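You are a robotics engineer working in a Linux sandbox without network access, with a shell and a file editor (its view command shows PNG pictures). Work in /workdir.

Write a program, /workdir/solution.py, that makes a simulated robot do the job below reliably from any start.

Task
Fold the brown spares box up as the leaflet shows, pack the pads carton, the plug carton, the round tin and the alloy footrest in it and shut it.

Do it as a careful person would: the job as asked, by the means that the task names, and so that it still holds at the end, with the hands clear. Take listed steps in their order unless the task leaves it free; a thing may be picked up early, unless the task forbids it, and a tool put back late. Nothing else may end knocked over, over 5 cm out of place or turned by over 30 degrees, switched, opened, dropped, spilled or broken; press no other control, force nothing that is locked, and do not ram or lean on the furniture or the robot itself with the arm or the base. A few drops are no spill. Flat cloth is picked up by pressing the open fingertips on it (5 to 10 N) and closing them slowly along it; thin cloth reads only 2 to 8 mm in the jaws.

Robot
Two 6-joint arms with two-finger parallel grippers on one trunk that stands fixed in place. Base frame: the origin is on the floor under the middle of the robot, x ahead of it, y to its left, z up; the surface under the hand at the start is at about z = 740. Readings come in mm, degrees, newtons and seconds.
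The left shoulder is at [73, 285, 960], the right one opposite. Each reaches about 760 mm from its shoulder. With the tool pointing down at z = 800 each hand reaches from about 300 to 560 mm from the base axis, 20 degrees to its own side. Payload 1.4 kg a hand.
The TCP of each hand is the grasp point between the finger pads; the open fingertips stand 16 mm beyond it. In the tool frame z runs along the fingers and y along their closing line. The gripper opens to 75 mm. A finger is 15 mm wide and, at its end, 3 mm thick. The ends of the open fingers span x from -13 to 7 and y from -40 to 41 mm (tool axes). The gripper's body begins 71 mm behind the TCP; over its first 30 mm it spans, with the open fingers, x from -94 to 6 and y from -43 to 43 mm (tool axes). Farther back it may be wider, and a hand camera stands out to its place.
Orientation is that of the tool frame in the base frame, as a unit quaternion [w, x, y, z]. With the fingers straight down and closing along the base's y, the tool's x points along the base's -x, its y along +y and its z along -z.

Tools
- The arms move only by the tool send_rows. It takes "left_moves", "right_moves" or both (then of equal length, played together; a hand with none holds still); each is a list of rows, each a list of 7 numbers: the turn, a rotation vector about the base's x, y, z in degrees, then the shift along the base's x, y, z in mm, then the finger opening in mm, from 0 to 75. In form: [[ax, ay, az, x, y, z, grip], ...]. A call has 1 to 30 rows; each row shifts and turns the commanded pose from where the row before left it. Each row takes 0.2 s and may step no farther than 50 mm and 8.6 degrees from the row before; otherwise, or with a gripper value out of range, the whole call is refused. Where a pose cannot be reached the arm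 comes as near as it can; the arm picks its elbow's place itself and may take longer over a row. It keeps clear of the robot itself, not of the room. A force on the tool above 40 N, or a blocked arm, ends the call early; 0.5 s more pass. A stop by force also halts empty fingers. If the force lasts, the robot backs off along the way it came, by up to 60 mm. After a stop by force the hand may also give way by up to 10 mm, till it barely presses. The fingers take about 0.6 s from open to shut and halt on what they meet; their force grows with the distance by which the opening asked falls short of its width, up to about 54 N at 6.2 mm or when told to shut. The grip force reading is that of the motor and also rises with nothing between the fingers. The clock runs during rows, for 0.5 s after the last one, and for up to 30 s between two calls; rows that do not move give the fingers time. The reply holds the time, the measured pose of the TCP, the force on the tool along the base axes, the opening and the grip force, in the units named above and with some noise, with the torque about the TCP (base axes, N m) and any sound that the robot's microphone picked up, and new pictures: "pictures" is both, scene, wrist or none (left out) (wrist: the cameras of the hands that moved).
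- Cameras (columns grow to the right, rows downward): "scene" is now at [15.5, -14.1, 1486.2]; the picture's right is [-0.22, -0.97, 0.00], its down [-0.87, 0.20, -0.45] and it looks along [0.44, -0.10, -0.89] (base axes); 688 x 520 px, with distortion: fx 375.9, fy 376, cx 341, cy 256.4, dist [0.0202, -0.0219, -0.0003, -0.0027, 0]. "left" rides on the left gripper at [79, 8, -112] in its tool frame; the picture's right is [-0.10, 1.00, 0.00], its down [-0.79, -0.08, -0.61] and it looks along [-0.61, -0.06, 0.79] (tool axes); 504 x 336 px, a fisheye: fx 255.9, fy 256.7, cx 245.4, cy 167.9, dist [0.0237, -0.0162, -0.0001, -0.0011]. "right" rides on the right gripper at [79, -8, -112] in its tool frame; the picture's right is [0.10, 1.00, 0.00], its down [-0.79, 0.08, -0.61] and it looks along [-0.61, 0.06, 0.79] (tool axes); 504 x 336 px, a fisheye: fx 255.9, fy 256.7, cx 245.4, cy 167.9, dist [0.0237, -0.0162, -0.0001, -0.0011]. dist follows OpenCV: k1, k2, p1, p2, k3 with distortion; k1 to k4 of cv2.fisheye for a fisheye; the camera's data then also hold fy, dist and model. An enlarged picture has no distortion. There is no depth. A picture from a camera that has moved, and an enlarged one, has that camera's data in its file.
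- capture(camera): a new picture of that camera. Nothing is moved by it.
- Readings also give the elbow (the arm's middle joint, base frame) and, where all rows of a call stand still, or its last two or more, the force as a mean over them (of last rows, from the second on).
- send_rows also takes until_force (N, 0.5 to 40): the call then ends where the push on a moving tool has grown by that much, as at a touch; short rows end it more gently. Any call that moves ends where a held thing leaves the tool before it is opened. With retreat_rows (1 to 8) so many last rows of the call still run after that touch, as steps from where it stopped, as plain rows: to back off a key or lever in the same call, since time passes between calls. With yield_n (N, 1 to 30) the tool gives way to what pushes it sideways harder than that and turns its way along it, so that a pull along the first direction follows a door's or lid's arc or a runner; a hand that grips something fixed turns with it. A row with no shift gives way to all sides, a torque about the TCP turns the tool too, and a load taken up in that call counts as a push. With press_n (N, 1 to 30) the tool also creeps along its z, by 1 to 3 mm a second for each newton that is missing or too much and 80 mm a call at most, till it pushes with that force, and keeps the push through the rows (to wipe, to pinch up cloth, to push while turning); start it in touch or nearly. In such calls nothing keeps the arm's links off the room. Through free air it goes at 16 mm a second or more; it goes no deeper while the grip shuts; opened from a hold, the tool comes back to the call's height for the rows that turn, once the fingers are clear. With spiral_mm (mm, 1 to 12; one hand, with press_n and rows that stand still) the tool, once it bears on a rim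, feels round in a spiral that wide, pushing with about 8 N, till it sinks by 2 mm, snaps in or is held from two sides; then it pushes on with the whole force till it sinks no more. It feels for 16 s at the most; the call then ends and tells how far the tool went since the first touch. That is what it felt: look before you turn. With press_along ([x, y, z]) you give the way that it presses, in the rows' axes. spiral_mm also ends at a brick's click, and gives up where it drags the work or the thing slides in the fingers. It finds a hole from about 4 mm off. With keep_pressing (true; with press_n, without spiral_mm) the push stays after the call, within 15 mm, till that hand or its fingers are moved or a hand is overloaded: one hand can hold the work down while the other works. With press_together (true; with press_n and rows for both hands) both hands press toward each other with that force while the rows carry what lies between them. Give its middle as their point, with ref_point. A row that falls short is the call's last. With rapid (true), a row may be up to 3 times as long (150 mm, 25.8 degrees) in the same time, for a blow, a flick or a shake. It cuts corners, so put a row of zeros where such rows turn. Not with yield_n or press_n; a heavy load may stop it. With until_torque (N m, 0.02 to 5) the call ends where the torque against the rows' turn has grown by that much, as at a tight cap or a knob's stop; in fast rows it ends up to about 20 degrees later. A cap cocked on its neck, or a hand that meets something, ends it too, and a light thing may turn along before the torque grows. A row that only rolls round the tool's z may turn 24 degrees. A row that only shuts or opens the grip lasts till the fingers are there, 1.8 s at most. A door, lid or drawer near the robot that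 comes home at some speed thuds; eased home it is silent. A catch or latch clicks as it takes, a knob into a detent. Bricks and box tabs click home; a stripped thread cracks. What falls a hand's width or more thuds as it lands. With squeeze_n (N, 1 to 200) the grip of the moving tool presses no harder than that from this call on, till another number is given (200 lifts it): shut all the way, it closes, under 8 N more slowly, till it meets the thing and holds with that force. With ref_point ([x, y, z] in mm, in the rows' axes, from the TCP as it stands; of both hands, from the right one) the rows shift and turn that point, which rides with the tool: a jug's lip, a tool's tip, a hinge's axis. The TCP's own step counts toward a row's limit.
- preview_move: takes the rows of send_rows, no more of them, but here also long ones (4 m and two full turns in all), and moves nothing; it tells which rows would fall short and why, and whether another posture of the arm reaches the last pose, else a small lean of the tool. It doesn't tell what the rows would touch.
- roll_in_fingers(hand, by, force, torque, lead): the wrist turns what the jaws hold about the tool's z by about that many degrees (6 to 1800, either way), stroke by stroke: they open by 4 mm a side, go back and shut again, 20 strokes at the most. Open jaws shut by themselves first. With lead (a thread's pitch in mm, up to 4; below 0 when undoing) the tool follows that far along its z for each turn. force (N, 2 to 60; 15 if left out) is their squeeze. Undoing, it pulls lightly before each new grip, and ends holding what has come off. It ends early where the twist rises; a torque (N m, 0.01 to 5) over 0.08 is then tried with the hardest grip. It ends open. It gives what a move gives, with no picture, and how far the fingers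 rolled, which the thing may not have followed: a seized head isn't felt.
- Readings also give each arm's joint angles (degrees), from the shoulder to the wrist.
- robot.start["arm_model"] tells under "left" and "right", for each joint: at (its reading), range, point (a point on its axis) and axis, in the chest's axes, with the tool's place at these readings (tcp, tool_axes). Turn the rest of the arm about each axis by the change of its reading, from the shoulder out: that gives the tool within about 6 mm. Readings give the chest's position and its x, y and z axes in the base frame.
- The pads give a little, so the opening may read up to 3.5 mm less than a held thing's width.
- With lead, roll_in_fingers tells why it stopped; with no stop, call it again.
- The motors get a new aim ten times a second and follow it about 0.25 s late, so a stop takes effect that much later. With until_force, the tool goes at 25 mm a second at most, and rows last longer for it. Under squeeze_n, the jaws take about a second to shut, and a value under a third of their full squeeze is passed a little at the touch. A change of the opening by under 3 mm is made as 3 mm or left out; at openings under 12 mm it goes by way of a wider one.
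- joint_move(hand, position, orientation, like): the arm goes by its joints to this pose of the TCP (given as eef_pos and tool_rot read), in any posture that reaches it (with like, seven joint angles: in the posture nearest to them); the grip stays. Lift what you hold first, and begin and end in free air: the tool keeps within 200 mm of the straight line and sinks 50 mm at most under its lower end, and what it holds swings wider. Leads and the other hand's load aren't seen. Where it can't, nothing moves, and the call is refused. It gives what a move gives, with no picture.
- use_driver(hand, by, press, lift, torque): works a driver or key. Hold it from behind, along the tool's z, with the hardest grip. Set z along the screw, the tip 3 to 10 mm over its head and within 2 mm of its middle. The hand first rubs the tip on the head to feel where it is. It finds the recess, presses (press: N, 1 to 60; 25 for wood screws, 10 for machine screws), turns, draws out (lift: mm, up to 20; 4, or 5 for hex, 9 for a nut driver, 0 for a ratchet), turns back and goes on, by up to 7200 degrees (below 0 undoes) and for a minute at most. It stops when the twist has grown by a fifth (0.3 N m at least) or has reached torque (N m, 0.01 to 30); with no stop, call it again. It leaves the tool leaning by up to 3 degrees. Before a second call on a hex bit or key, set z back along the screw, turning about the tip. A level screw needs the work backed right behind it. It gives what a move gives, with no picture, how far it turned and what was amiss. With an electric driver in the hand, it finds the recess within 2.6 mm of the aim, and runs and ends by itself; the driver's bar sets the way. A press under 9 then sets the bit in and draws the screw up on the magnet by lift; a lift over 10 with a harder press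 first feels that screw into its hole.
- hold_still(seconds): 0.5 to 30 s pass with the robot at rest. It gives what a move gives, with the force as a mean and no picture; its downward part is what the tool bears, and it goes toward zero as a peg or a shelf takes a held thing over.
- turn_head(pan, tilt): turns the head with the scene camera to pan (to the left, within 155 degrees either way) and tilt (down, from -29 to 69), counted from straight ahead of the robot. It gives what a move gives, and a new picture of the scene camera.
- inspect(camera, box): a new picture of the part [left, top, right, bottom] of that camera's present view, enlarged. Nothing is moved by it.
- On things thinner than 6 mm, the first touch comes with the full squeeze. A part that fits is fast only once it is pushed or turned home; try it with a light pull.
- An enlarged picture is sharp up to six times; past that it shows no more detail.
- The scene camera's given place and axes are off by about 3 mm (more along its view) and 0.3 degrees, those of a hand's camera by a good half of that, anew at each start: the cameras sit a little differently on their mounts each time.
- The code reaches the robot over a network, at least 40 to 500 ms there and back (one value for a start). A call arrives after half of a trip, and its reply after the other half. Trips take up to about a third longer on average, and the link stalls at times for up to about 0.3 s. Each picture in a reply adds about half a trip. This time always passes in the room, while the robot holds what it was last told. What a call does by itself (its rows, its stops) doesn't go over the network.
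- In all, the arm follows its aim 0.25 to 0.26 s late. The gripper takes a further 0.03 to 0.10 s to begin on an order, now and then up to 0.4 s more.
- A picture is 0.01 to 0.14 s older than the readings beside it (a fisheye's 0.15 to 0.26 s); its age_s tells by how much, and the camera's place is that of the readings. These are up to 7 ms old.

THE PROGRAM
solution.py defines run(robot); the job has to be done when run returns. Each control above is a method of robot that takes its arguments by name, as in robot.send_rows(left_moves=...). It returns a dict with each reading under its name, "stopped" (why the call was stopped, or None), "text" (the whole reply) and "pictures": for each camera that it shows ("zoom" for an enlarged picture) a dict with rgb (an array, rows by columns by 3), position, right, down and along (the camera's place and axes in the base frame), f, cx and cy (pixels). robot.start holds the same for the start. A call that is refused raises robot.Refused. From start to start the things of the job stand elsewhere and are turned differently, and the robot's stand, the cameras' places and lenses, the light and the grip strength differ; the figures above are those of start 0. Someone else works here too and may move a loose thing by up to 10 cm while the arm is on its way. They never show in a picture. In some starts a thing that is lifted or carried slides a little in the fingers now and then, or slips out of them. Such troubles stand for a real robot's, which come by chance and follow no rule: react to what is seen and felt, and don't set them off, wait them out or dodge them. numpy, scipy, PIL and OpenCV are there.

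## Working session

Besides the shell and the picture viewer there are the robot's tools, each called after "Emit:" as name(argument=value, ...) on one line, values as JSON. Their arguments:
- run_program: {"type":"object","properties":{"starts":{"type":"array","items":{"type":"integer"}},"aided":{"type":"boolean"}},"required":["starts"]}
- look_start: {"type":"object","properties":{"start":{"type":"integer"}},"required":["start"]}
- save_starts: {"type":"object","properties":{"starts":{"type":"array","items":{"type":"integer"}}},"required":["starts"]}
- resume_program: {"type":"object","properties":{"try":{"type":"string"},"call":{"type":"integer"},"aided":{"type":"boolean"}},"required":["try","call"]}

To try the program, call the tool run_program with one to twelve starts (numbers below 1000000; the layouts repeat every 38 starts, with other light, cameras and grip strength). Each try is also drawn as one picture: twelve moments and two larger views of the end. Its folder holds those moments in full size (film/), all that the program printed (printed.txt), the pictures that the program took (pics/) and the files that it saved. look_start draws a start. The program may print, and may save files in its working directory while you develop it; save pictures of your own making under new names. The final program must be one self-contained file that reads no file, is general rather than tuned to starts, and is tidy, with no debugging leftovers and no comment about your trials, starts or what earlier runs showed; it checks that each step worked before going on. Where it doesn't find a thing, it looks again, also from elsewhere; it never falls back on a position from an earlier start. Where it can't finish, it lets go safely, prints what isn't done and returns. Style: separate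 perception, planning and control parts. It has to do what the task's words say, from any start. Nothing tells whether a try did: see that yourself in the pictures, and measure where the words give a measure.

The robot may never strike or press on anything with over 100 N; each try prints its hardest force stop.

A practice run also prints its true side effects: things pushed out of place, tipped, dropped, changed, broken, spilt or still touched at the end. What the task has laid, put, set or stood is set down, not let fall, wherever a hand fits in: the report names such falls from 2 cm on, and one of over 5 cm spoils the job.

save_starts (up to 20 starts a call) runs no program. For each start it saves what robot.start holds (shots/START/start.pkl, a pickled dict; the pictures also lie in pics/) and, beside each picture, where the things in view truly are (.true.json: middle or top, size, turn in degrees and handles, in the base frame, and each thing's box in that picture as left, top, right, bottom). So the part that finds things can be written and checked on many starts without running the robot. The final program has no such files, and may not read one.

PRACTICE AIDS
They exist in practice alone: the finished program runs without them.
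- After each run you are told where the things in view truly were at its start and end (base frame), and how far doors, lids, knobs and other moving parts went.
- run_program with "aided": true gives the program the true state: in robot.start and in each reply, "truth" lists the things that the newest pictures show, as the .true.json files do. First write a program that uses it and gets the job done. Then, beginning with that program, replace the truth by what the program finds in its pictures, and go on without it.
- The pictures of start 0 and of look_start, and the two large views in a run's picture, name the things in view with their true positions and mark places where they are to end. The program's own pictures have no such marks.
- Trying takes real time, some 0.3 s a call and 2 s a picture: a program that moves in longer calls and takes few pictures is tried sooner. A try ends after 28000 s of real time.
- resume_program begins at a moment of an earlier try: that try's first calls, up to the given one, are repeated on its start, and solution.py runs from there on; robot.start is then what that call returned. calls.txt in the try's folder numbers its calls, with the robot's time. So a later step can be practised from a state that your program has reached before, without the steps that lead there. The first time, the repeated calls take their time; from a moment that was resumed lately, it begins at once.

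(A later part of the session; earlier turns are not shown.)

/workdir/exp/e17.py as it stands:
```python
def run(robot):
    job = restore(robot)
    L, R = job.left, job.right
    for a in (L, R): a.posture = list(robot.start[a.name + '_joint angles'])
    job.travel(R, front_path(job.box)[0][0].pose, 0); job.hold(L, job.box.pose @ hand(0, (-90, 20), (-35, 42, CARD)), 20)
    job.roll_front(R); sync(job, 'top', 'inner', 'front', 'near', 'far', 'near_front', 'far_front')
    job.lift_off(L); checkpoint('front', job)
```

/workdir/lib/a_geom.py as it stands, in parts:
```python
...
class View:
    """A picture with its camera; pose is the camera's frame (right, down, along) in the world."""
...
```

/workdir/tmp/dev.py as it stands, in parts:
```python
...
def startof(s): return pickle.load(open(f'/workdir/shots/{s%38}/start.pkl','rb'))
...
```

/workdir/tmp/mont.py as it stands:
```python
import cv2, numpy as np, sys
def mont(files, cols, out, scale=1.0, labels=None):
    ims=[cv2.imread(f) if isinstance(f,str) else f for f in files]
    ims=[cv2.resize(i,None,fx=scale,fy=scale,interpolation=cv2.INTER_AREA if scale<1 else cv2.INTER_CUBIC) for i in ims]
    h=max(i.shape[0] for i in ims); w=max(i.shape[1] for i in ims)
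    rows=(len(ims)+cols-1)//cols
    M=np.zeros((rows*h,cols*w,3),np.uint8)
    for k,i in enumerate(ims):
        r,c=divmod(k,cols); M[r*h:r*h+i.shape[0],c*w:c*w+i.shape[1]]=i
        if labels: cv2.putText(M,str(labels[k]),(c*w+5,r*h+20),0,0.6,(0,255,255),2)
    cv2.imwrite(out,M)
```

View /workdir/tmp/o.png

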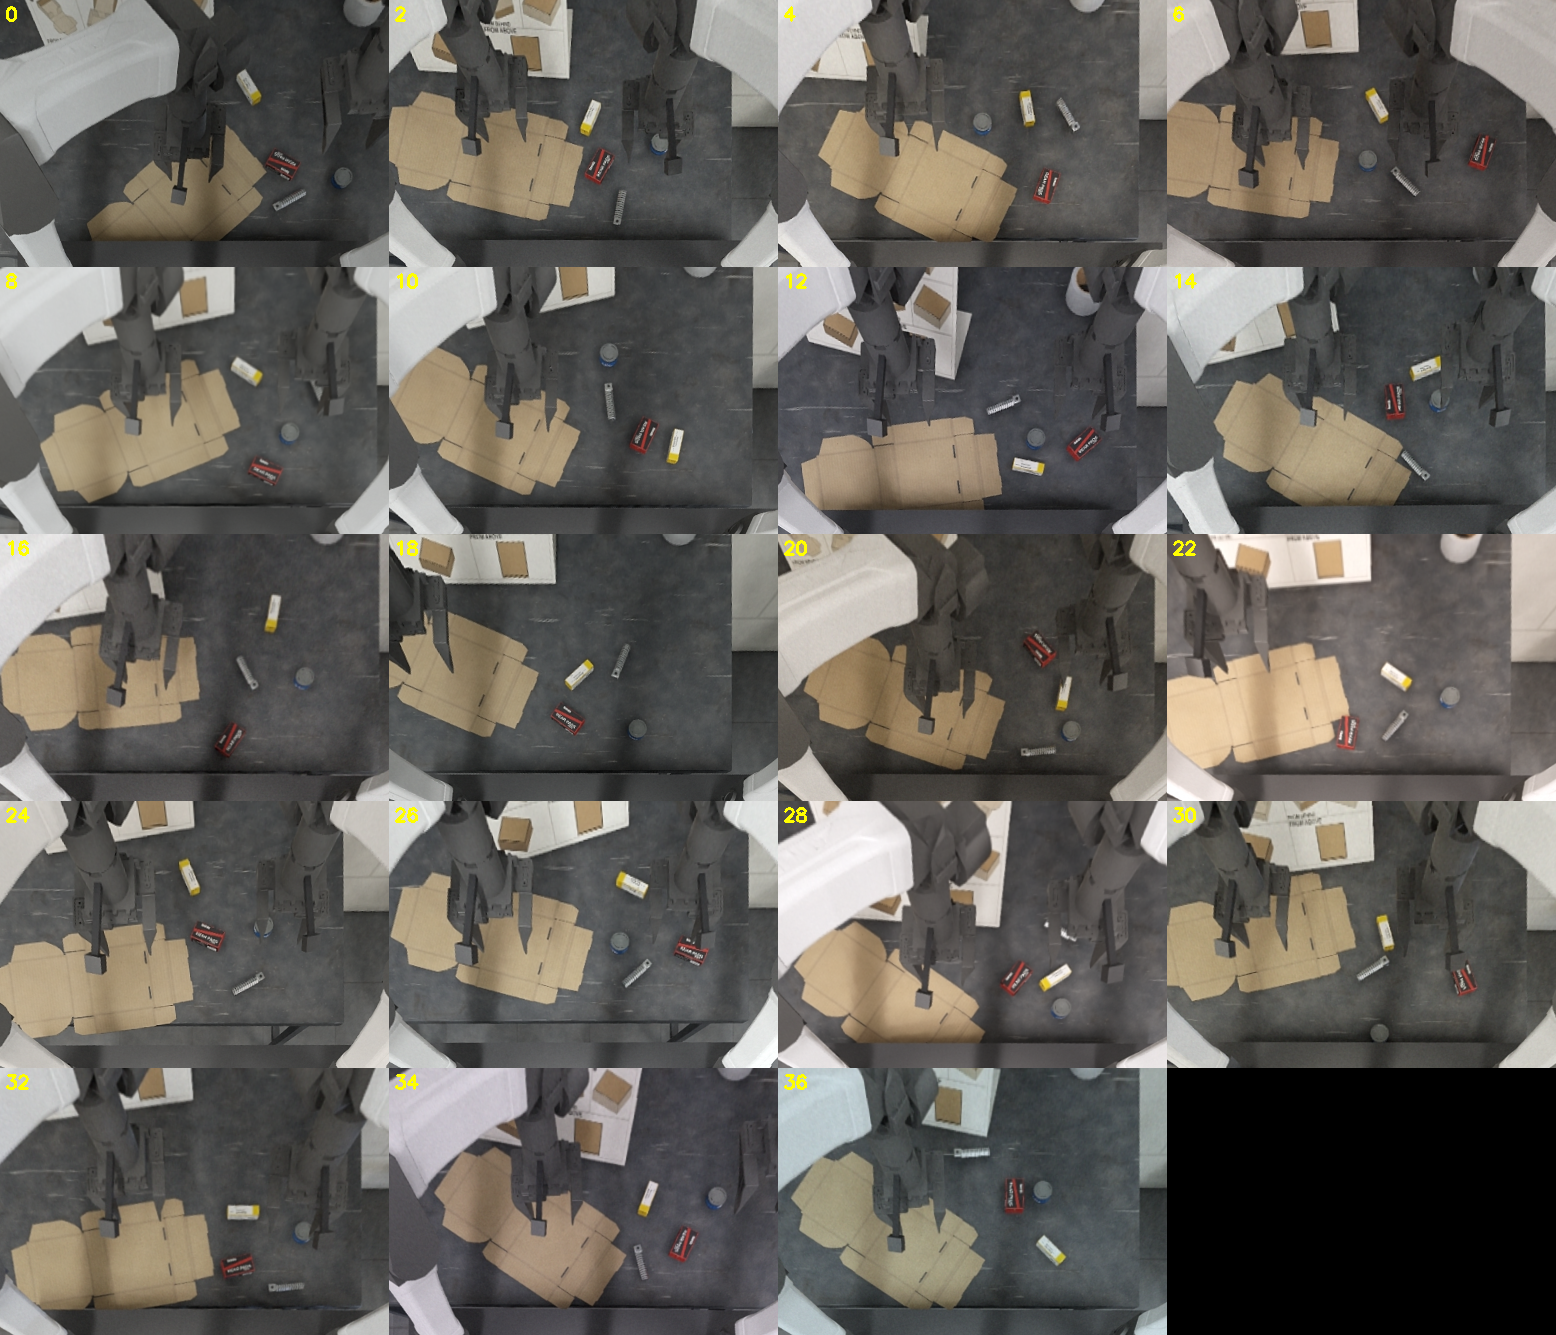

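```bash
cd /workdir && python3 - <<'EOF'
import sys; sys.path.insert(0,'/workdir/tmp')
from dev import *
ims=[];lab=[]
for s in (28,12,3,9,34,32):
    v=View(startof(s)['pictures']['scene'])
    ims.append(np.ascontiguousarray(v.rgb[:400,:560,::-1])); lab.append(str(s))
mont(ims,3,'/workdir/tmp/o.png',labels=lab)
EOF
```

```text
(no output)
```

View /workdir/tmp/o.png

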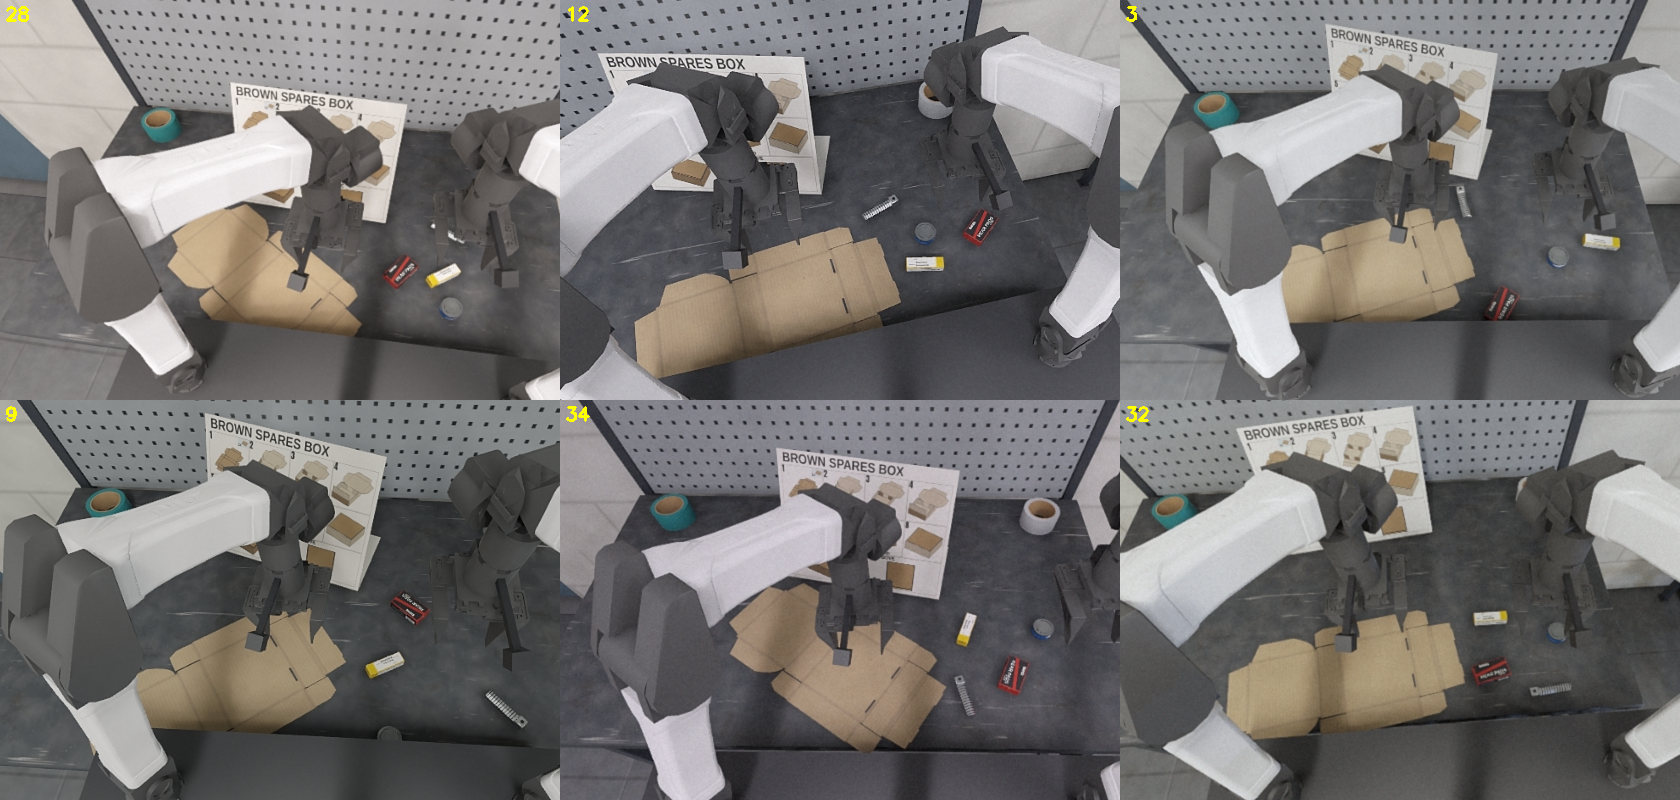

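```bash
cd /workdir; ls; wc -l lib/*.py exp/common.py exp/e16.py exp/e17.py; cat lib/a_geom.py lib/b_model.py
```

```text
__pycache__
exp
lib
pics
runs
shots
solution.py
start0
tmp
  256 lib/a_geom.py
   93 lib/b_model.py
  219 lib/c_vision.py
  284 lib/d_control.py
  104 lib/e_eyes.py
  143 lib/f_plan.py
  119 lib/g_hands.py
  199 lib/h_fold.py
   90 exp/common.py
   39 exp/e16.py
    7 exp/e17.py
 1553 total
import cv2
import numpy as np
from scipy.linalg import block_diag
from scipy.optimize import nnls
from scipy.spatial import ConvexHull
from scipy.spatial.transform import Rotation

# ======================================================================
# Geometry: frames, arm kinematics, cameras (mm and degrees throughout)
# ======================================================================

TABLE_Z = 740.0
X, Y, Z = np.eye(3)


def vec(*values):
    return np.array(values, float)


def unit(v):
    return np.asarray(v, float) / np.linalg.norm(v)


def wrap(angle):
    return (angle + 180.0) % 360.0 - 180.0


def sind(angle):
    return np.sin(np.radians(angle))


def cosd(angle):
    return np.cos(np.radians(angle))


def turn(axis, angle=1.0):
    """Rotation matrix of the rotation vector axis * angle."""
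    return cv2.Rodrigues(np.radians(np.asarray(axis, float) * angle))[0]


def rotvec(matrix):
    return Rotation.from_matrix(matrix).as_rotvec(degrees=True)


def frame(rot=None, pos=(0, 0, 0)):
    pose = np.eye(4)
    if rot is not None:
        pose[:3, :3] = rot
    pose[:3, 3] = pos
    return pose


def inverse(pose):
    return frame(pose[:3, :3].T, -pose[:3, :3].T @ pose[:3, 3])


def apply(pose, points):
    return np.asarray(points, float) @ pose[:3, :3].T + pose[:3, 3]


def about(point, axis, angle):
    """The rigid motion that turns about a line."""
    rot = turn(axis, angle)
    return frame(rot, np.asarray(point, float) - rot @ np.asarray(point, float))


def blend(a, b, share):
    rot = turn(rotvec(b[:3, :3] @ a[:3, :3].T), share) @ a[:3, :3]
    return frame(rot, a[:3, 3] + share * (b[:3, 3] - a[:3, 3]))


def distance(a, b):
    """Shift and turn between two poses."""
    return np.linalg.norm(b[:3, 3] - a[:3, 3]), np.linalg.norm(rotvec(b[:3, :3] @ a[:3, :3].T))


class Kinematics:
    """Closed-form model of one arm, built from the robot's own description."""

    JOINTS = (0, 1, 3, 4, 5, 6)
    HOME = vec(0, 0, 90, 0, 90, 0)

    def __init__(self, model, chest):
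        points = [vec(*model["point"][j]) + chest for j in self.JOINTS]
        axes = [unit(model["axis"][j]) for j in self.JOINTS]
        tool = frame(np.array(model["tool_axes"], float).T, vec(*model["tcp"]) + chest)
        for n, j in enumerate(self.JOINTS):
            motion = about(points[n], axes[n], self.HOME[n] - model["at"][j])
            for k in range(n + 1, 6):
                points[k], axes[k] = apply(motion, points[k]), motion[:3, :3] @ axes[k]
            tool = motion @ tool
        self.points, self.axes = np.array(points), np.round(axes)
        self.tool = frame(np.round(tool[:3, :3]), tool[:3, 3])
        self.limits = np.array([model["range"][j] for j in self.JOINTS], float)
        self.base = self.points[0]
        self.wrist = vec(self.points[4][0], self.base[1], self.points[5][2])
        self.wrist_in_tool = apply(inverse(self.tool), self.wrist)

    def links(self, q):
        motions, motion = [], np.eye(4)
        for point, axis, angle in zip(self.points, self.axes, q - self.HOME):
            motion = motion @ about(point, axis, angle)
            motions.append(motion)
        return motions

    def forward(self, q):
        return self.links(q)[-1] @ self.tool

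    def jacobian(self, q):
        """Tool shift (mm) and turn (degrees) per degree of each joint."""
        motions = self.links(q)
        tcp = (motions[-1] @ self.tool)[:3, 3]
        columns = []
        for motion, point, axis in zip(motions, self.points, self.axes):
            axis = motion[:3, :3] @ axis
            columns.append(np.r_[np.radians(np.cross(axis, tcp - apply(motion, point))), axis])
        return np.array(columns).T

    def solve(self, pose):
        """Elbow-up joint angles for a tool pose, and the margin to the nearest limit (below 0: out of reach)."""
        wrist = apply(pose, self.wrist_in_tool) - self.base
        yaw = np.degrees(np.arctan2(wrist[1], wrist[0]))
        rot = turn(Z, -yaw) @ pose[:3, :3]
        side = np.degrees(np.arcsin(np.clip(rot[1, 2], -1, 1)))
        pitch = wrap(np.degrees(np.arctan2(-rot[2, 2], rot[0, 2])) - 45) + 45
        roll = (turn(Y, pitch) @ turn(Z, side)).T @ rot @ self.tool[:3, :3].T
        roll = np.degrees(np.arctan2(roll[2, 1], roll[1, 1]))
        shoulder = self.points[1] - self.base
        upper, fore = self.points[2] - self.points[1], self.points[3] - self.points[2]
        link = self.wrist[0] - self.points[3][0]
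        out = np.hypot(wrist[0], wrist[1]) - link * cosd(pitch) - shoulder[0]
        up = wrist[2] + link * sind(pitch) - shoulder[2]
        a, b, c = upper[2], np.hypot(fore[0], fore[2]), np.hypot(out, up)
        reach = min(c, a + b - 1e-3)
        bend = np.degrees(np.arccos(np.clip((reach ** 2 - a * a - b * b) / (2 * a * b), -1, 1)))
        q2 = np.degrees(np.arctan2(out, up) - np.arctan2(b * sind(bend), a + b * cosd(bend)))
        q3 = bend + np.degrees(np.arctan2(fore[2], fore[0]))
        q = vec(yaw * self.axes[0][2], q2, q3, wrap(pitch - q2 - q3 + 90),
                90 + side * self.axes[4][2], roll * self.axes[5][0])
        margin = min((q - self.limits[:, 0]).min(), (self.limits[:, 1] - q).min(), (a + b - c) / 2)
        return q, margin


class View:
    """A picture with its camera; pose is the camera's frame (right, down, along) in the world."""

    def __init__(self, data):
        self.rgb = np.asarray(data["rgb"])
        axes = np.array([data["right"], data["down"], data["along"]], float).T
        self.given = frame(Rotation.from_matrix(axes).as_matrix(), data["position"])
        self.pose = self.given
        self.focal = vec(data["f"], data.get("fy", data["f"]))
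        self.centre = vec(data["cx"], data["cy"])
        self.model = data.get("model")
        self.dist = np.asarray(data.get("dist", np.zeros(5)), float)
        self.size = vec(self.rgb.shape[1], self.rgb.shape[0])

    def project(self, points, pose=None):
        local = apply(inverse(self.pose if pose is None else pose), points)
        x, y, z = local[..., 0], local[..., 1], local[..., 2]
        k = self.dist
        if self.model == "fisheye":
            radius = np.maximum(np.hypot(x, y), 1e-9)
            t = np.arctan2(radius, z)
            t2 = np.minimum(t, 1.4) ** 2
            scale = t * (1 + t2 * (k[0] + t2 * (k[1] + t2 * (k[2] + t2 * k[3])))) / radius
            a, b = x * scale, y * scale
        else:
            z = np.maximum(z, 1.0)
            a, b = x / z, y / z
            r2 = np.minimum(a * a + b * b, 2.5)
            gain = 1 + r2 * (k[0] + r2 * (k[1] + r2 * k[4]))
            a, b = (a * gain + 2 * k[2] * a * b + k[3] * (r2 + 2 * a * a),
                    b * gain + k[2] * (r2 + 2 * b * b) + 2 * k[3] * a * b)
        return np.stack([a, b], -1) * self.focal + self.centre

    def rays(self, pixels):
        """Unit directions in the world of the given pixels."""
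        flat = ((np.asarray(pixels, float) - self.centre) / self.focal).reshape(-1, 1, 2)
        if self.model == "fisheye":
            flat = cv2.fisheye.undistortPoints(flat, np.eye(3), self.dist[:4])
        else:
            flat = cv2.undistortPoints(flat, np.eye(3), self.dist)
        rays = np.c_[flat.reshape(-1, 2), np.ones(len(flat))] @ self.pose[:3, :3].T
        return rays / np.linalg.norm(rays, axis=1, keepdims=True)

    def inside(self, pixels, border=0):
        ok = np.all((pixels >= border) & (pixels <= self.size - 1 - border), axis=-1)
        if self.model == "fisheye":
            ok &= np.linalg.norm((pixels - self.centre) / self.focal, axis=-1) < 1.03
        return ok

    def sample(self, image, pixels):
        pixels = np.asarray(pixels, np.float32)
        shape = pixels.shape[:-1]
        grid = pixels.reshape(-1, shape[-1], 2)
        values = cv2.remap(image, grid[..., 0].copy(), grid[..., 1].copy(), cv2.INTER_LINEAR,
                           borderMode=cv2.BORDER_REPLICATE)
        return values.reshape(shape + image.shape[2:])


def corners(xs, ys, zs):
    return [(x, y, z) for x in xs for y in ys for z in zs]


def hand_parts(opening):
    """The hand as convex point sets in the tool frame: two fingers, body, wrist, camera."""
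    fingers = []
    for s in (-1, 1):
        inner = s * opening / 2
        fingers.append(corners((-3, 6), (inner, inner + 3 * s), (16,))
                       + corners((-60, 8), (inner, inner + 22 * s), (-55,))
                       + corners((-92, 8), (inner, inner + 22 * s), (-71,)))
    return [np.array(part, float) for part in fingers + [
        corners((-94, 8), (-52, 52), (-66, -101)),
        corners((-78, -10), (-34, 34), (-101, -200)),
        corners((68, 100), (-22, 22), (-106, -138)) + corners((-12,), (-8, 8), (-112, -130))]]


def gap(a, b):
    """Distance between two convex point sets; 0 if they overlap."""
    points = (a[:, None] - b[None]).reshape(-1, 3)
    weights = nnls(np.vstack([points.T, np.full(len(points), 1e4)]), vec(0, 0, 0, 1e4), maxiter=2000)[0]
    return np.linalg.norm(weights @ points)


def clearance(these, those, enough=60.0):
    """Least distance between two lists of convex point sets, up to enough."""
    for a in these:
        for b in those:
            if np.maximum(a.min(0) - b.max(0), b.min(0) - a.max(0)).max() < enough:
                enough = min(enough, gap(a, b))
    return enough


def hidden_by(hulls, points, eye, margin):
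    """Which points lie behind any of the convex point sets, as seen from the eye."""
    hidden = np.zeros(len(points), bool)
    for hull in hulls:
        planes = ConvexHull(hull).equations
        start = planes[:, :3] @ eye + planes[:, 3] - margin
        rate = (points - eye) @ planes[:, :3].T
        share = -start / np.where(np.abs(rate) < 1e-9, 1e-9, rate)
        enter = np.where(rate < 0, share, 0).max(1)
        leave = np.where(rate >= 0, share, 1).min(1)
        hidden |= enter < np.minimum(leave, 1)
    return hidden


def arm_parts(kin, q):
    """Upper arm, forearm and wrist motors as convex point sets in the world."""
    motions, p = kin.links(q), kin.points
    parts = ((1, p[1], corners((-38, 38), (-42, 42), (-30, 300))),
             (2, p[2], corners((-35,), (-42, 42), (-35, 95)) + corners((280,), (-38, 38), (25, 95))),
             (3, p[3], corners((-35, 105), (-38, 38), (-35, 90))))
    return [apply(motions[link], origin + np.array(points, float)) for link, origin, points in parts]


# ======================================================================
# The blank. Box frame: origin under the floor's middle, y towards the lid
# ======================================================================

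CARD = 2.8


class Panel:
    """A rigid panel of the flat blank; a positive fold lifts it off the bench."""

    def __init__(self, parent, outline, outward=(0, 0), offset=0.0, creases=()):
        self.parent = parent
        self.outline = np.array(outline, float)
        self.outward = vec(*outward, 0)
        self.hinge = self.outward * offset + Z * CARD / 2
        self.axis = np.cross(self.outward, Z)
        self.depth = (self.outline @ self.outward[:2]).max() - offset
        self.creases = creases


def symmetric(half):
    return list(half) + [(-x, y) for x, y in reversed(half)]


def make_panels():
    """Each outline's last edge is its own crease; creases lists the edges that join other panels."""
    panels = {
        "floor": Panel(None, symmetric([(91.5, -86.6), (91.5, 86.6)]), creases=(0, 1, 2)),
        "front": Panel("floor", symmetric([(91.5, -86.6), (91.5, -89.5), (93.2, -95), (93.2, -139.7)]),
                       (0, -1), 86.6, (3,)),
        "top": Panel("front", symmetric([(89.2, -139.7), (89.0, -146.4)]), (0, -1), 139.7, (1,)),
        "inner": Panel("top", symmetric([(89.0, -146.4), (86.6, -197.3), (68.8, -197.3), (66.8, -200.2),
                                         (35.2, -200.2), (33.2, -197.3)]), (0, -1), 146.4),
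        "back": Panel("floor", symmetric([(91.5, 86.6), (91.5, 139.6)]), (0, 1), 86.6, (1,)),
        "lid": Panel("back", symmetric([(87.4, 139.6), (87.4, 145.7), (87.4, 294.5), (87.4, 302.0)]),
                     (0, 1), 139.6, (1, 3, 5)),
        "flap": Panel("lid", symmetric([(82.3, 302.0), (70.8, 346.0)]), (0, 1), 302.0),
    }
    for name, s in (("near", -1), ("far", 1)):
        panels[name] = Panel("floor", [(s * 91.5, -83.3), (s * 144.4, -83.3), (s * 144.4, 83.3), (s * 91.5, 83.3)],
                             (s, 0), 91.5, (0, 2))
        for end, e in (("front", -1), ("back", 1)):
            ear = [(94.6, 83.3), (94.6, 142.8), (132.5, 142.8), (142.3, 123.4), (142.3, 83.3)]
            panels[name + "_" + end] = Panel(name, [(s * x, e * y) for x, y in ear], (0, e), 83.3)
        wing = [(87.4, 145.7), (96, 147.5), (106, 154), (114.5, 163.5), (122.5, 176.5), (132, 195), (132, 276),
                (87.4, 294.5)]
        panels[name + "_wing"] = Panel("lid", [(s * x, y) for x, y in wing], (s, 0), 87.4)
    return panels


PANELS = make_panels()
SLOTS = [np.array([(s * 32.7, -77.5), (s * 69, -77.5), (s * 69, -82.2), (s * 32.7, -82.2)], float) for s in (-1, 1)]


class Box:
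    """Where the blank lies (x, y, yaw) and how far each crease is folded."""

    def __init__(self, x, y, yaw, **folds):
        self.state = dict({name: 0.0 for name in PANELS}, x=x, y=y, yaw=yaw, z=0.0, roll=0.0, pitch=0.0)
        self.state.update(folds)

    def changed(self, **values):
        return Box(**dict(self.state, **values))

    def __getitem__(self, key):
        return self.state[key]

    @property
    def pose(self):
        s = self.state
        return frame(turn(Z, s["yaw"]) @ turn(vec(s["roll"], s["pitch"], 0)), (s["x"], s["y"], TABLE_Z + s["z"]))

    def frames(self):
        """For each panel the motion from the flat blank's coordinates into the world."""
        frames = {}
        for name, panel in PANELS.items():
            if panel.parent is None:
                frames[name] = self.pose
            else:
                frames[name] = frames[panel.parent] @ about(panel.hinge, panel.axis, self.state[name])
        return frames

    def slabs(self, names=PANELS):
        """The panels as convex point sets in the world."""
        frames = self.frames()
        return [apply(frames[n], [(x, y, z) for x, y in PANELS[n].outline for z in (0, CARD)]) for n in names]


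def carried(name):
    """A panel and all those that hang on it."""
    return [name] + [n for child, panel in PANELS.items() if panel.parent == name for n in carried(child)]
```

```bash
cd /workdir; cat lib/c_vision.py
```

```text
# ======================================================================
# Perception: the box
# ======================================================================

def in_polygon(points, polygon):
    x, y = points[:, :1], points[:, 1:2]
    a, b = polygon, np.roll(polygon, -1, 0)
    dy = np.where(b[:, 1] == a[:, 1], 1e-9, b[:, 1] - a[:, 1])
    crossing = ((a[:, 1] > y) != (b[:, 1] > y)) & (x < a[:, 0] + (y - a[:, 1]) * (b[:, 0] - a[:, 0]) / dy)
    return crossing.sum(1) % 2 == 1


def cut_edges(spacing=4.0):
    """Points along the blank's cut edges: panel, place and outward normal."""
    rows = []
    loops = [(n, p.outline, set(p.creases) | {len(p.outline) - 1}, 1) for n, p in enumerate(PANELS.values())]
    loops += [(0, slot, set(), -1) for slot in SLOTS]
    for n, loop, skip, sense in loops:
        for k, (a, b) in enumerate(zip(loop, np.roll(loop, -1, 0))):
            length = np.linalg.norm(b - a)
            if k in skip or length < 7:
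                continue
            normal = vec(b[1] - a[1], a[0] - b[0]) / length
            if in_polygon(np.array([(a + b) / 2 + 0.1 * normal]), loop)[0]:
                normal = -normal
            for s in np.linspace(2.5, length - 2.5, int(length / spacing)):
                rows.append([n, *(a + (b - a) * s / length), *(sense * normal)])
    rows = np.array(rows)
    return rows[:, 0].astype(int), rows[:, 1:3], rows[:, 3:5]


EDGE_PANEL, EDGE_POINT, EDGE_NORMAL = cut_edges()


def cast(frames, eye, points):
    """For rays from the eye through the points: the first panel met (-1: none) and how far along (1: at the point)."""
    nearest, which = np.full(len(points), np.inf), np.full(len(points), -1)
    for n, (name, panel) in enumerate(PANELS.items()):
        back = inverse(frames[name])
        start, ends = apply(back, eye), apply(back, points)
        level = CARD if start[2] > CARD / 2 else 0.0
        share = (level - start[2]) / np.where(ends[:, 2] == start[2], 1e-9, ends[:, 2] - start[2])
        hits = start[:2] + share[:, None] * (ends[:, :2] - start[:2])
        met = (share > 0) & (share < nearest) & in_polygon(hits, panel.outline)
        if panel.parent is None:
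            met &= ~(in_polygon(hits, SLOTS[0]) | in_polygon(hits, SLOTS[1]))
        nearest[met], which[met] = share[met], n
    return which, nearest


def brownness(rgb):
    """High on the card, low on the bench, the robot and the leaflet."""
    r, g, b = cv2.split(cv2.GaussianBlur(rgb.astype(np.float32), (0, 0), 0.6))
    return (r - b) + 0.35 * g


def card_mask(rgb):
    r, g, b = cv2.split(cv2.GaussianBlur(rgb.astype(np.float32), (0, 0), 0.8))
    total = r + g + b + 20
    warm = (r - b) / total
    warm -= np.median(warm)
    return (warm > 0.055) & (g > 0.66 * r) & (g < 1.02 * r) & (b > 0.3 * g) & (total > 110)


def top_view(view, image, x_range, y_range, z, scale):
    """The picture laid onto a level plane: rows along x, columns along y, scale px per mm."""
    xs, ys = np.meshgrid(np.arange(*x_range, 1 / scale), np.arange(*y_range, 1 / scale), indexing="ij")
    pixels = view.project(np.stack([xs, ys, np.full_like(xs, z)], -1))
    return view.sample(image, pixels), view.inside(pixels)


PLATE_SHADOW = 200.0


def find_blank(view):
    """Match the flat blank's outline at every turn. Returns the Box and the share of it that looks like card."""
    scale, x0, y0, half = 0.25, -300.0, -800.0, 100
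    card, seen = top_view(view, card_mask(view.rgb).astype(np.float32), (x0, 1200), (y0, 1200), TABLE_Z + CARD, scale)
    seen[:int((PLATE_SHADOW - x0) * scale)] = False
    evidence = np.where(seen, 1.6 * card - 0.6, 0).astype(np.float32)
    best = None
    for yaw in np.arange(-180, 180, 2.0):
        shape = np.zeros((2 * half + 1, 2 * half + 1), np.float32)
        for panel in PANELS.values():
            corners = (panel.outline @ turn(Z, yaw)[:2, :2].T * scale + half)[:, ::-1]
            cv2.fillPoly(shape, [np.round(corners * 16).astype(np.int32)], 1.0, shift=4)
        rim = cv2.dilate(shape, np.ones((7, 7))) - shape
        scores = cv2.matchTemplate(evidence, shape - rim, cv2.TM_CCORR)
        _, score, _, (col, row) = cv2.minMaxLoc(scores)
        if best is None or score > best[0]:
            patch = np.s_[row:row + 2 * half + 1, col:col + 2 * half + 1]
            share = (card[patch] * seen[patch] * shape).sum() / shape.sum()
            best = score, Box(x0 + (row + half) / scale, y0 + (col + half) / scale, yaw), share
    return best[1:]


class Fit:
    """Fits the box's cut edges to a picture. free: the box's unknowns with their spreads;
    camera: the spreads (mm, degrees) of the camera's own pose, if that is unknown too."""

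    def __init__(self, view, box, free=None, camera=None, blocked=None, pivot=None, skip=()):
        self.view, self.start, self.blocked = view, box, blocked
        self.used = np.array([name not in skip for name in PANELS])[EDGE_PANEL]
        self.names = list(free or {})
        spreads = [free[name] for name in self.names]
        self.spreads = vec(*spreads, *(np.repeat(camera, 3) if camera else ()))
        self.values = np.zeros(len(self.spreads))
        self.pivot = view.pose[:3, 3] if pivot is None else pivot
        self.image = brownness(view.rgb)
        self.support, self.count, self.errors = 0.0, 0, self.spreads

    def unpack(self, values):
        box = self.start.changed(**{n: self.start[n] + v for n, v in zip(self.names, values)})
        rest = values[len(self.names):]
        if len(rest) == 0:
            return box, self.view.pose
        return box, frame(pos=rest[:3]) @ about(self.pivot, rest[3:], 1.0) @ self.view.pose

    @staticmethod
    def place(box, panels, points):
        frames = np.array(list(box.frames().values()))[panels]
        return np.einsum("nij,nj->ni", frames[:, :3, :3], points) + frames[:, :3, 3]

    def outline(self, box, camera):
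        """The edge points that show against the bench: panel, place on the blank, pixel, and normal in the picture."""
        frames, eye = box.frames(), camera[:3, 3]
        above = vec(*[apply(inverse(f), eye)[2] > CARD / 2 for f in frames.values()])
        local = np.c_[EDGE_POINT, CARD * above[EDGE_PANEL]]
        outward = np.c_[EDGE_NORMAL, np.zeros(len(local))]
        points = self.place(box, EDGE_PANEL, local)
        pixels = self.view.project(points, camera)
        along = self.view.project(self.place(box, EDGE_PANEL, local + np.cross(outward, Z)), camera) - pixels
        across = self.view.project(self.place(box, EDGE_PANEL, local + outward), camera) - pixels
        normals = along[:, ::-1] * (1, -1) / np.maximum(np.linalg.norm(along, axis=1, keepdims=True), 1e-6)
        width = (normals * across).sum(1)
        normals *= np.sign(width)[:, None]
        ok = self.used & self.view.inside(pixels, 4) & (np.abs(width) > 0.25 * np.linalg.norm(along, axis=1))
        ok &= cast(frames, eye, self.place(box, EDGE_PANEL, local - outward))[0] == EDGE_PANEL
        for step in (1.0, 4.0):
            ok &= cast(frames, eye, self.place(box, EDGE_PANEL, local + step * outward))[0] < 0
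        if self.blocked is not None:
            ok &= ~self.blocked(points, eye)
        return EDGE_PANEL[ok], local[ok], pixels[ok], normals[ok]

    def search(self, pixels, normals, reach):
        """Along each normal, the offset of the best step from card to bench, and its strength."""
        steps = np.arange(-reach - 2, reach + 2.01, 0.5)
        profile = self.view.sample(self.image, pixels[:, None] + steps[None, :, None] * normals[:, None])
        fall = profile[:, :-4] - profile[:, 4:]
        offsets = steps[2:-2]
        best = np.argmax((fall * np.exp(-0.5 * (offsets / (1.2 * reach)) ** 2))[:, 1:-1], axis=1) + 1
        rows = np.arange(len(best))
        left, mid, right = fall[rows, best - 1], fall[rows, best], fall[rows, best + 1]
        shift = np.clip((left - right) / np.minimum(2 * (left - 2 * mid + right), -1e-6), -1, 1)
        return offsets[best] + 0.5 * shift, mid

    def locate(self, shift, angle):
        """The slide of the box on the bench, within these bounds, that lays its outline best on the picture's edges."""
        panels, local, pixels, normals = self.outline(self.start, self.view.pose)
        if len(panels) < 8:
            return np.eye(4)
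        points, centre = self.place(self.start, panels, local), self.start.pose[:3, 3]
        width = 5.0 * self.view.focal[0] / np.median(np.linalg.norm(points - self.view.pose[:3, 3], axis=1))
        image = cv2.GaussianBlur(self.image, (0, 0), 0.3 * width)
        steps = np.arange(-shift, shift + 1, 4.0)
        slides = np.array([(x, y, 0) for x in steps for y in steps])
        best = None
        for yaw in np.arange(-angle, angle + 0.1, 1.5):
            pixels = self.view.project(apply(about(centre, Z, yaw), points[::2]) + slides[:, None])
            fall = self.view.sample(image, pixels - width * normals[::2]) - self.view.sample(image, pixels + width * normals[::2])
            scores = (np.clip(fall, -10, 25) * self.view.inside(pixels, 2)).mean(1) - 0.01 * np.linalg.norm(slides, axis=1)
            if best is None or scores.max() > best[0]:
                best = scores.max(), frame(pos=slides[scores.argmax()]) @ about(centre, Z, yaw)
        return best[1]

    def scan(self, name, angles):
        """The fold of one crease at which the edges that hang on it fit best."""
        box, camera = self.unpack(self.values)
        self.used = np.isin(EDGE_PANEL, [list(PANELS).index(n) for n in carried(name)])
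        scores = []
        for angle in angles:
            _, _, pixels, normals = self.outline(box.changed(**{name: angle}), camera)
            strength = self.search(pixels, normals, 2.5)[1] if len(pixels) else np.zeros(0)
            scores.append(np.clip(strength - 8, -8, 20).sum())
        return float(angles[np.argmax(scores)])

    def run(self, reach):
        """Refine, starting with a search of reach pixels to either side."""
        while True:
            box, camera = self.unpack(self.values)
            panels, local, pixels, normals = self.outline(box, camera)
            if len(panels) < 8:
                self.support, self.count = 0.0, 0
                break
            offsets, strength = self.search(pixels, normals, reach)
            strong = strength > max(6.0, 0.25 * np.percentile(strength, 80))
            slopes = []
            for nudge in 0.05 * np.eye(len(self.values)):
                other, eye = self.unpack(self.values + nudge)
                slopes.append(((self.view.project(self.place(other, panels, local), eye) - pixels) * normals).sum(1))
            slopes, step = np.array(slopes).T / 0.05, np.zeros(len(self.values))
            for width in (0.6, 0.35, 0.25, 0.25):
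                misses = offsets - slopes @ step
                weights = strong / (1 + (misses / (width * reach)) ** 2) ** 2 / max(1.0, 0.25 * reach) ** 2
                normal = slopes.T @ (weights[:, None] * slopes) + np.diag(self.spreads ** -2.0)
                step = np.linalg.solve(normal, slopes.T @ (weights * offsets) - self.values / self.spreads ** 2)
            self.values = self.values + step
            self.cov = np.linalg.inv(normal)
            self.errors = np.sqrt(np.diag(self.cov))
            self.good = strong & (np.abs(offsets - slopes @ step) < 1.5)
            self.panels, self.pixels = panels, pixels + offsets[:, None] * normals
            self.support, self.count = self.good.mean(), int(self.good.sum())
            if reach <= 3:
                break
            reach = max(3.0, 0.65 * reach)
        self.box, self.camera = self.unpack(self.values)
        return self
```

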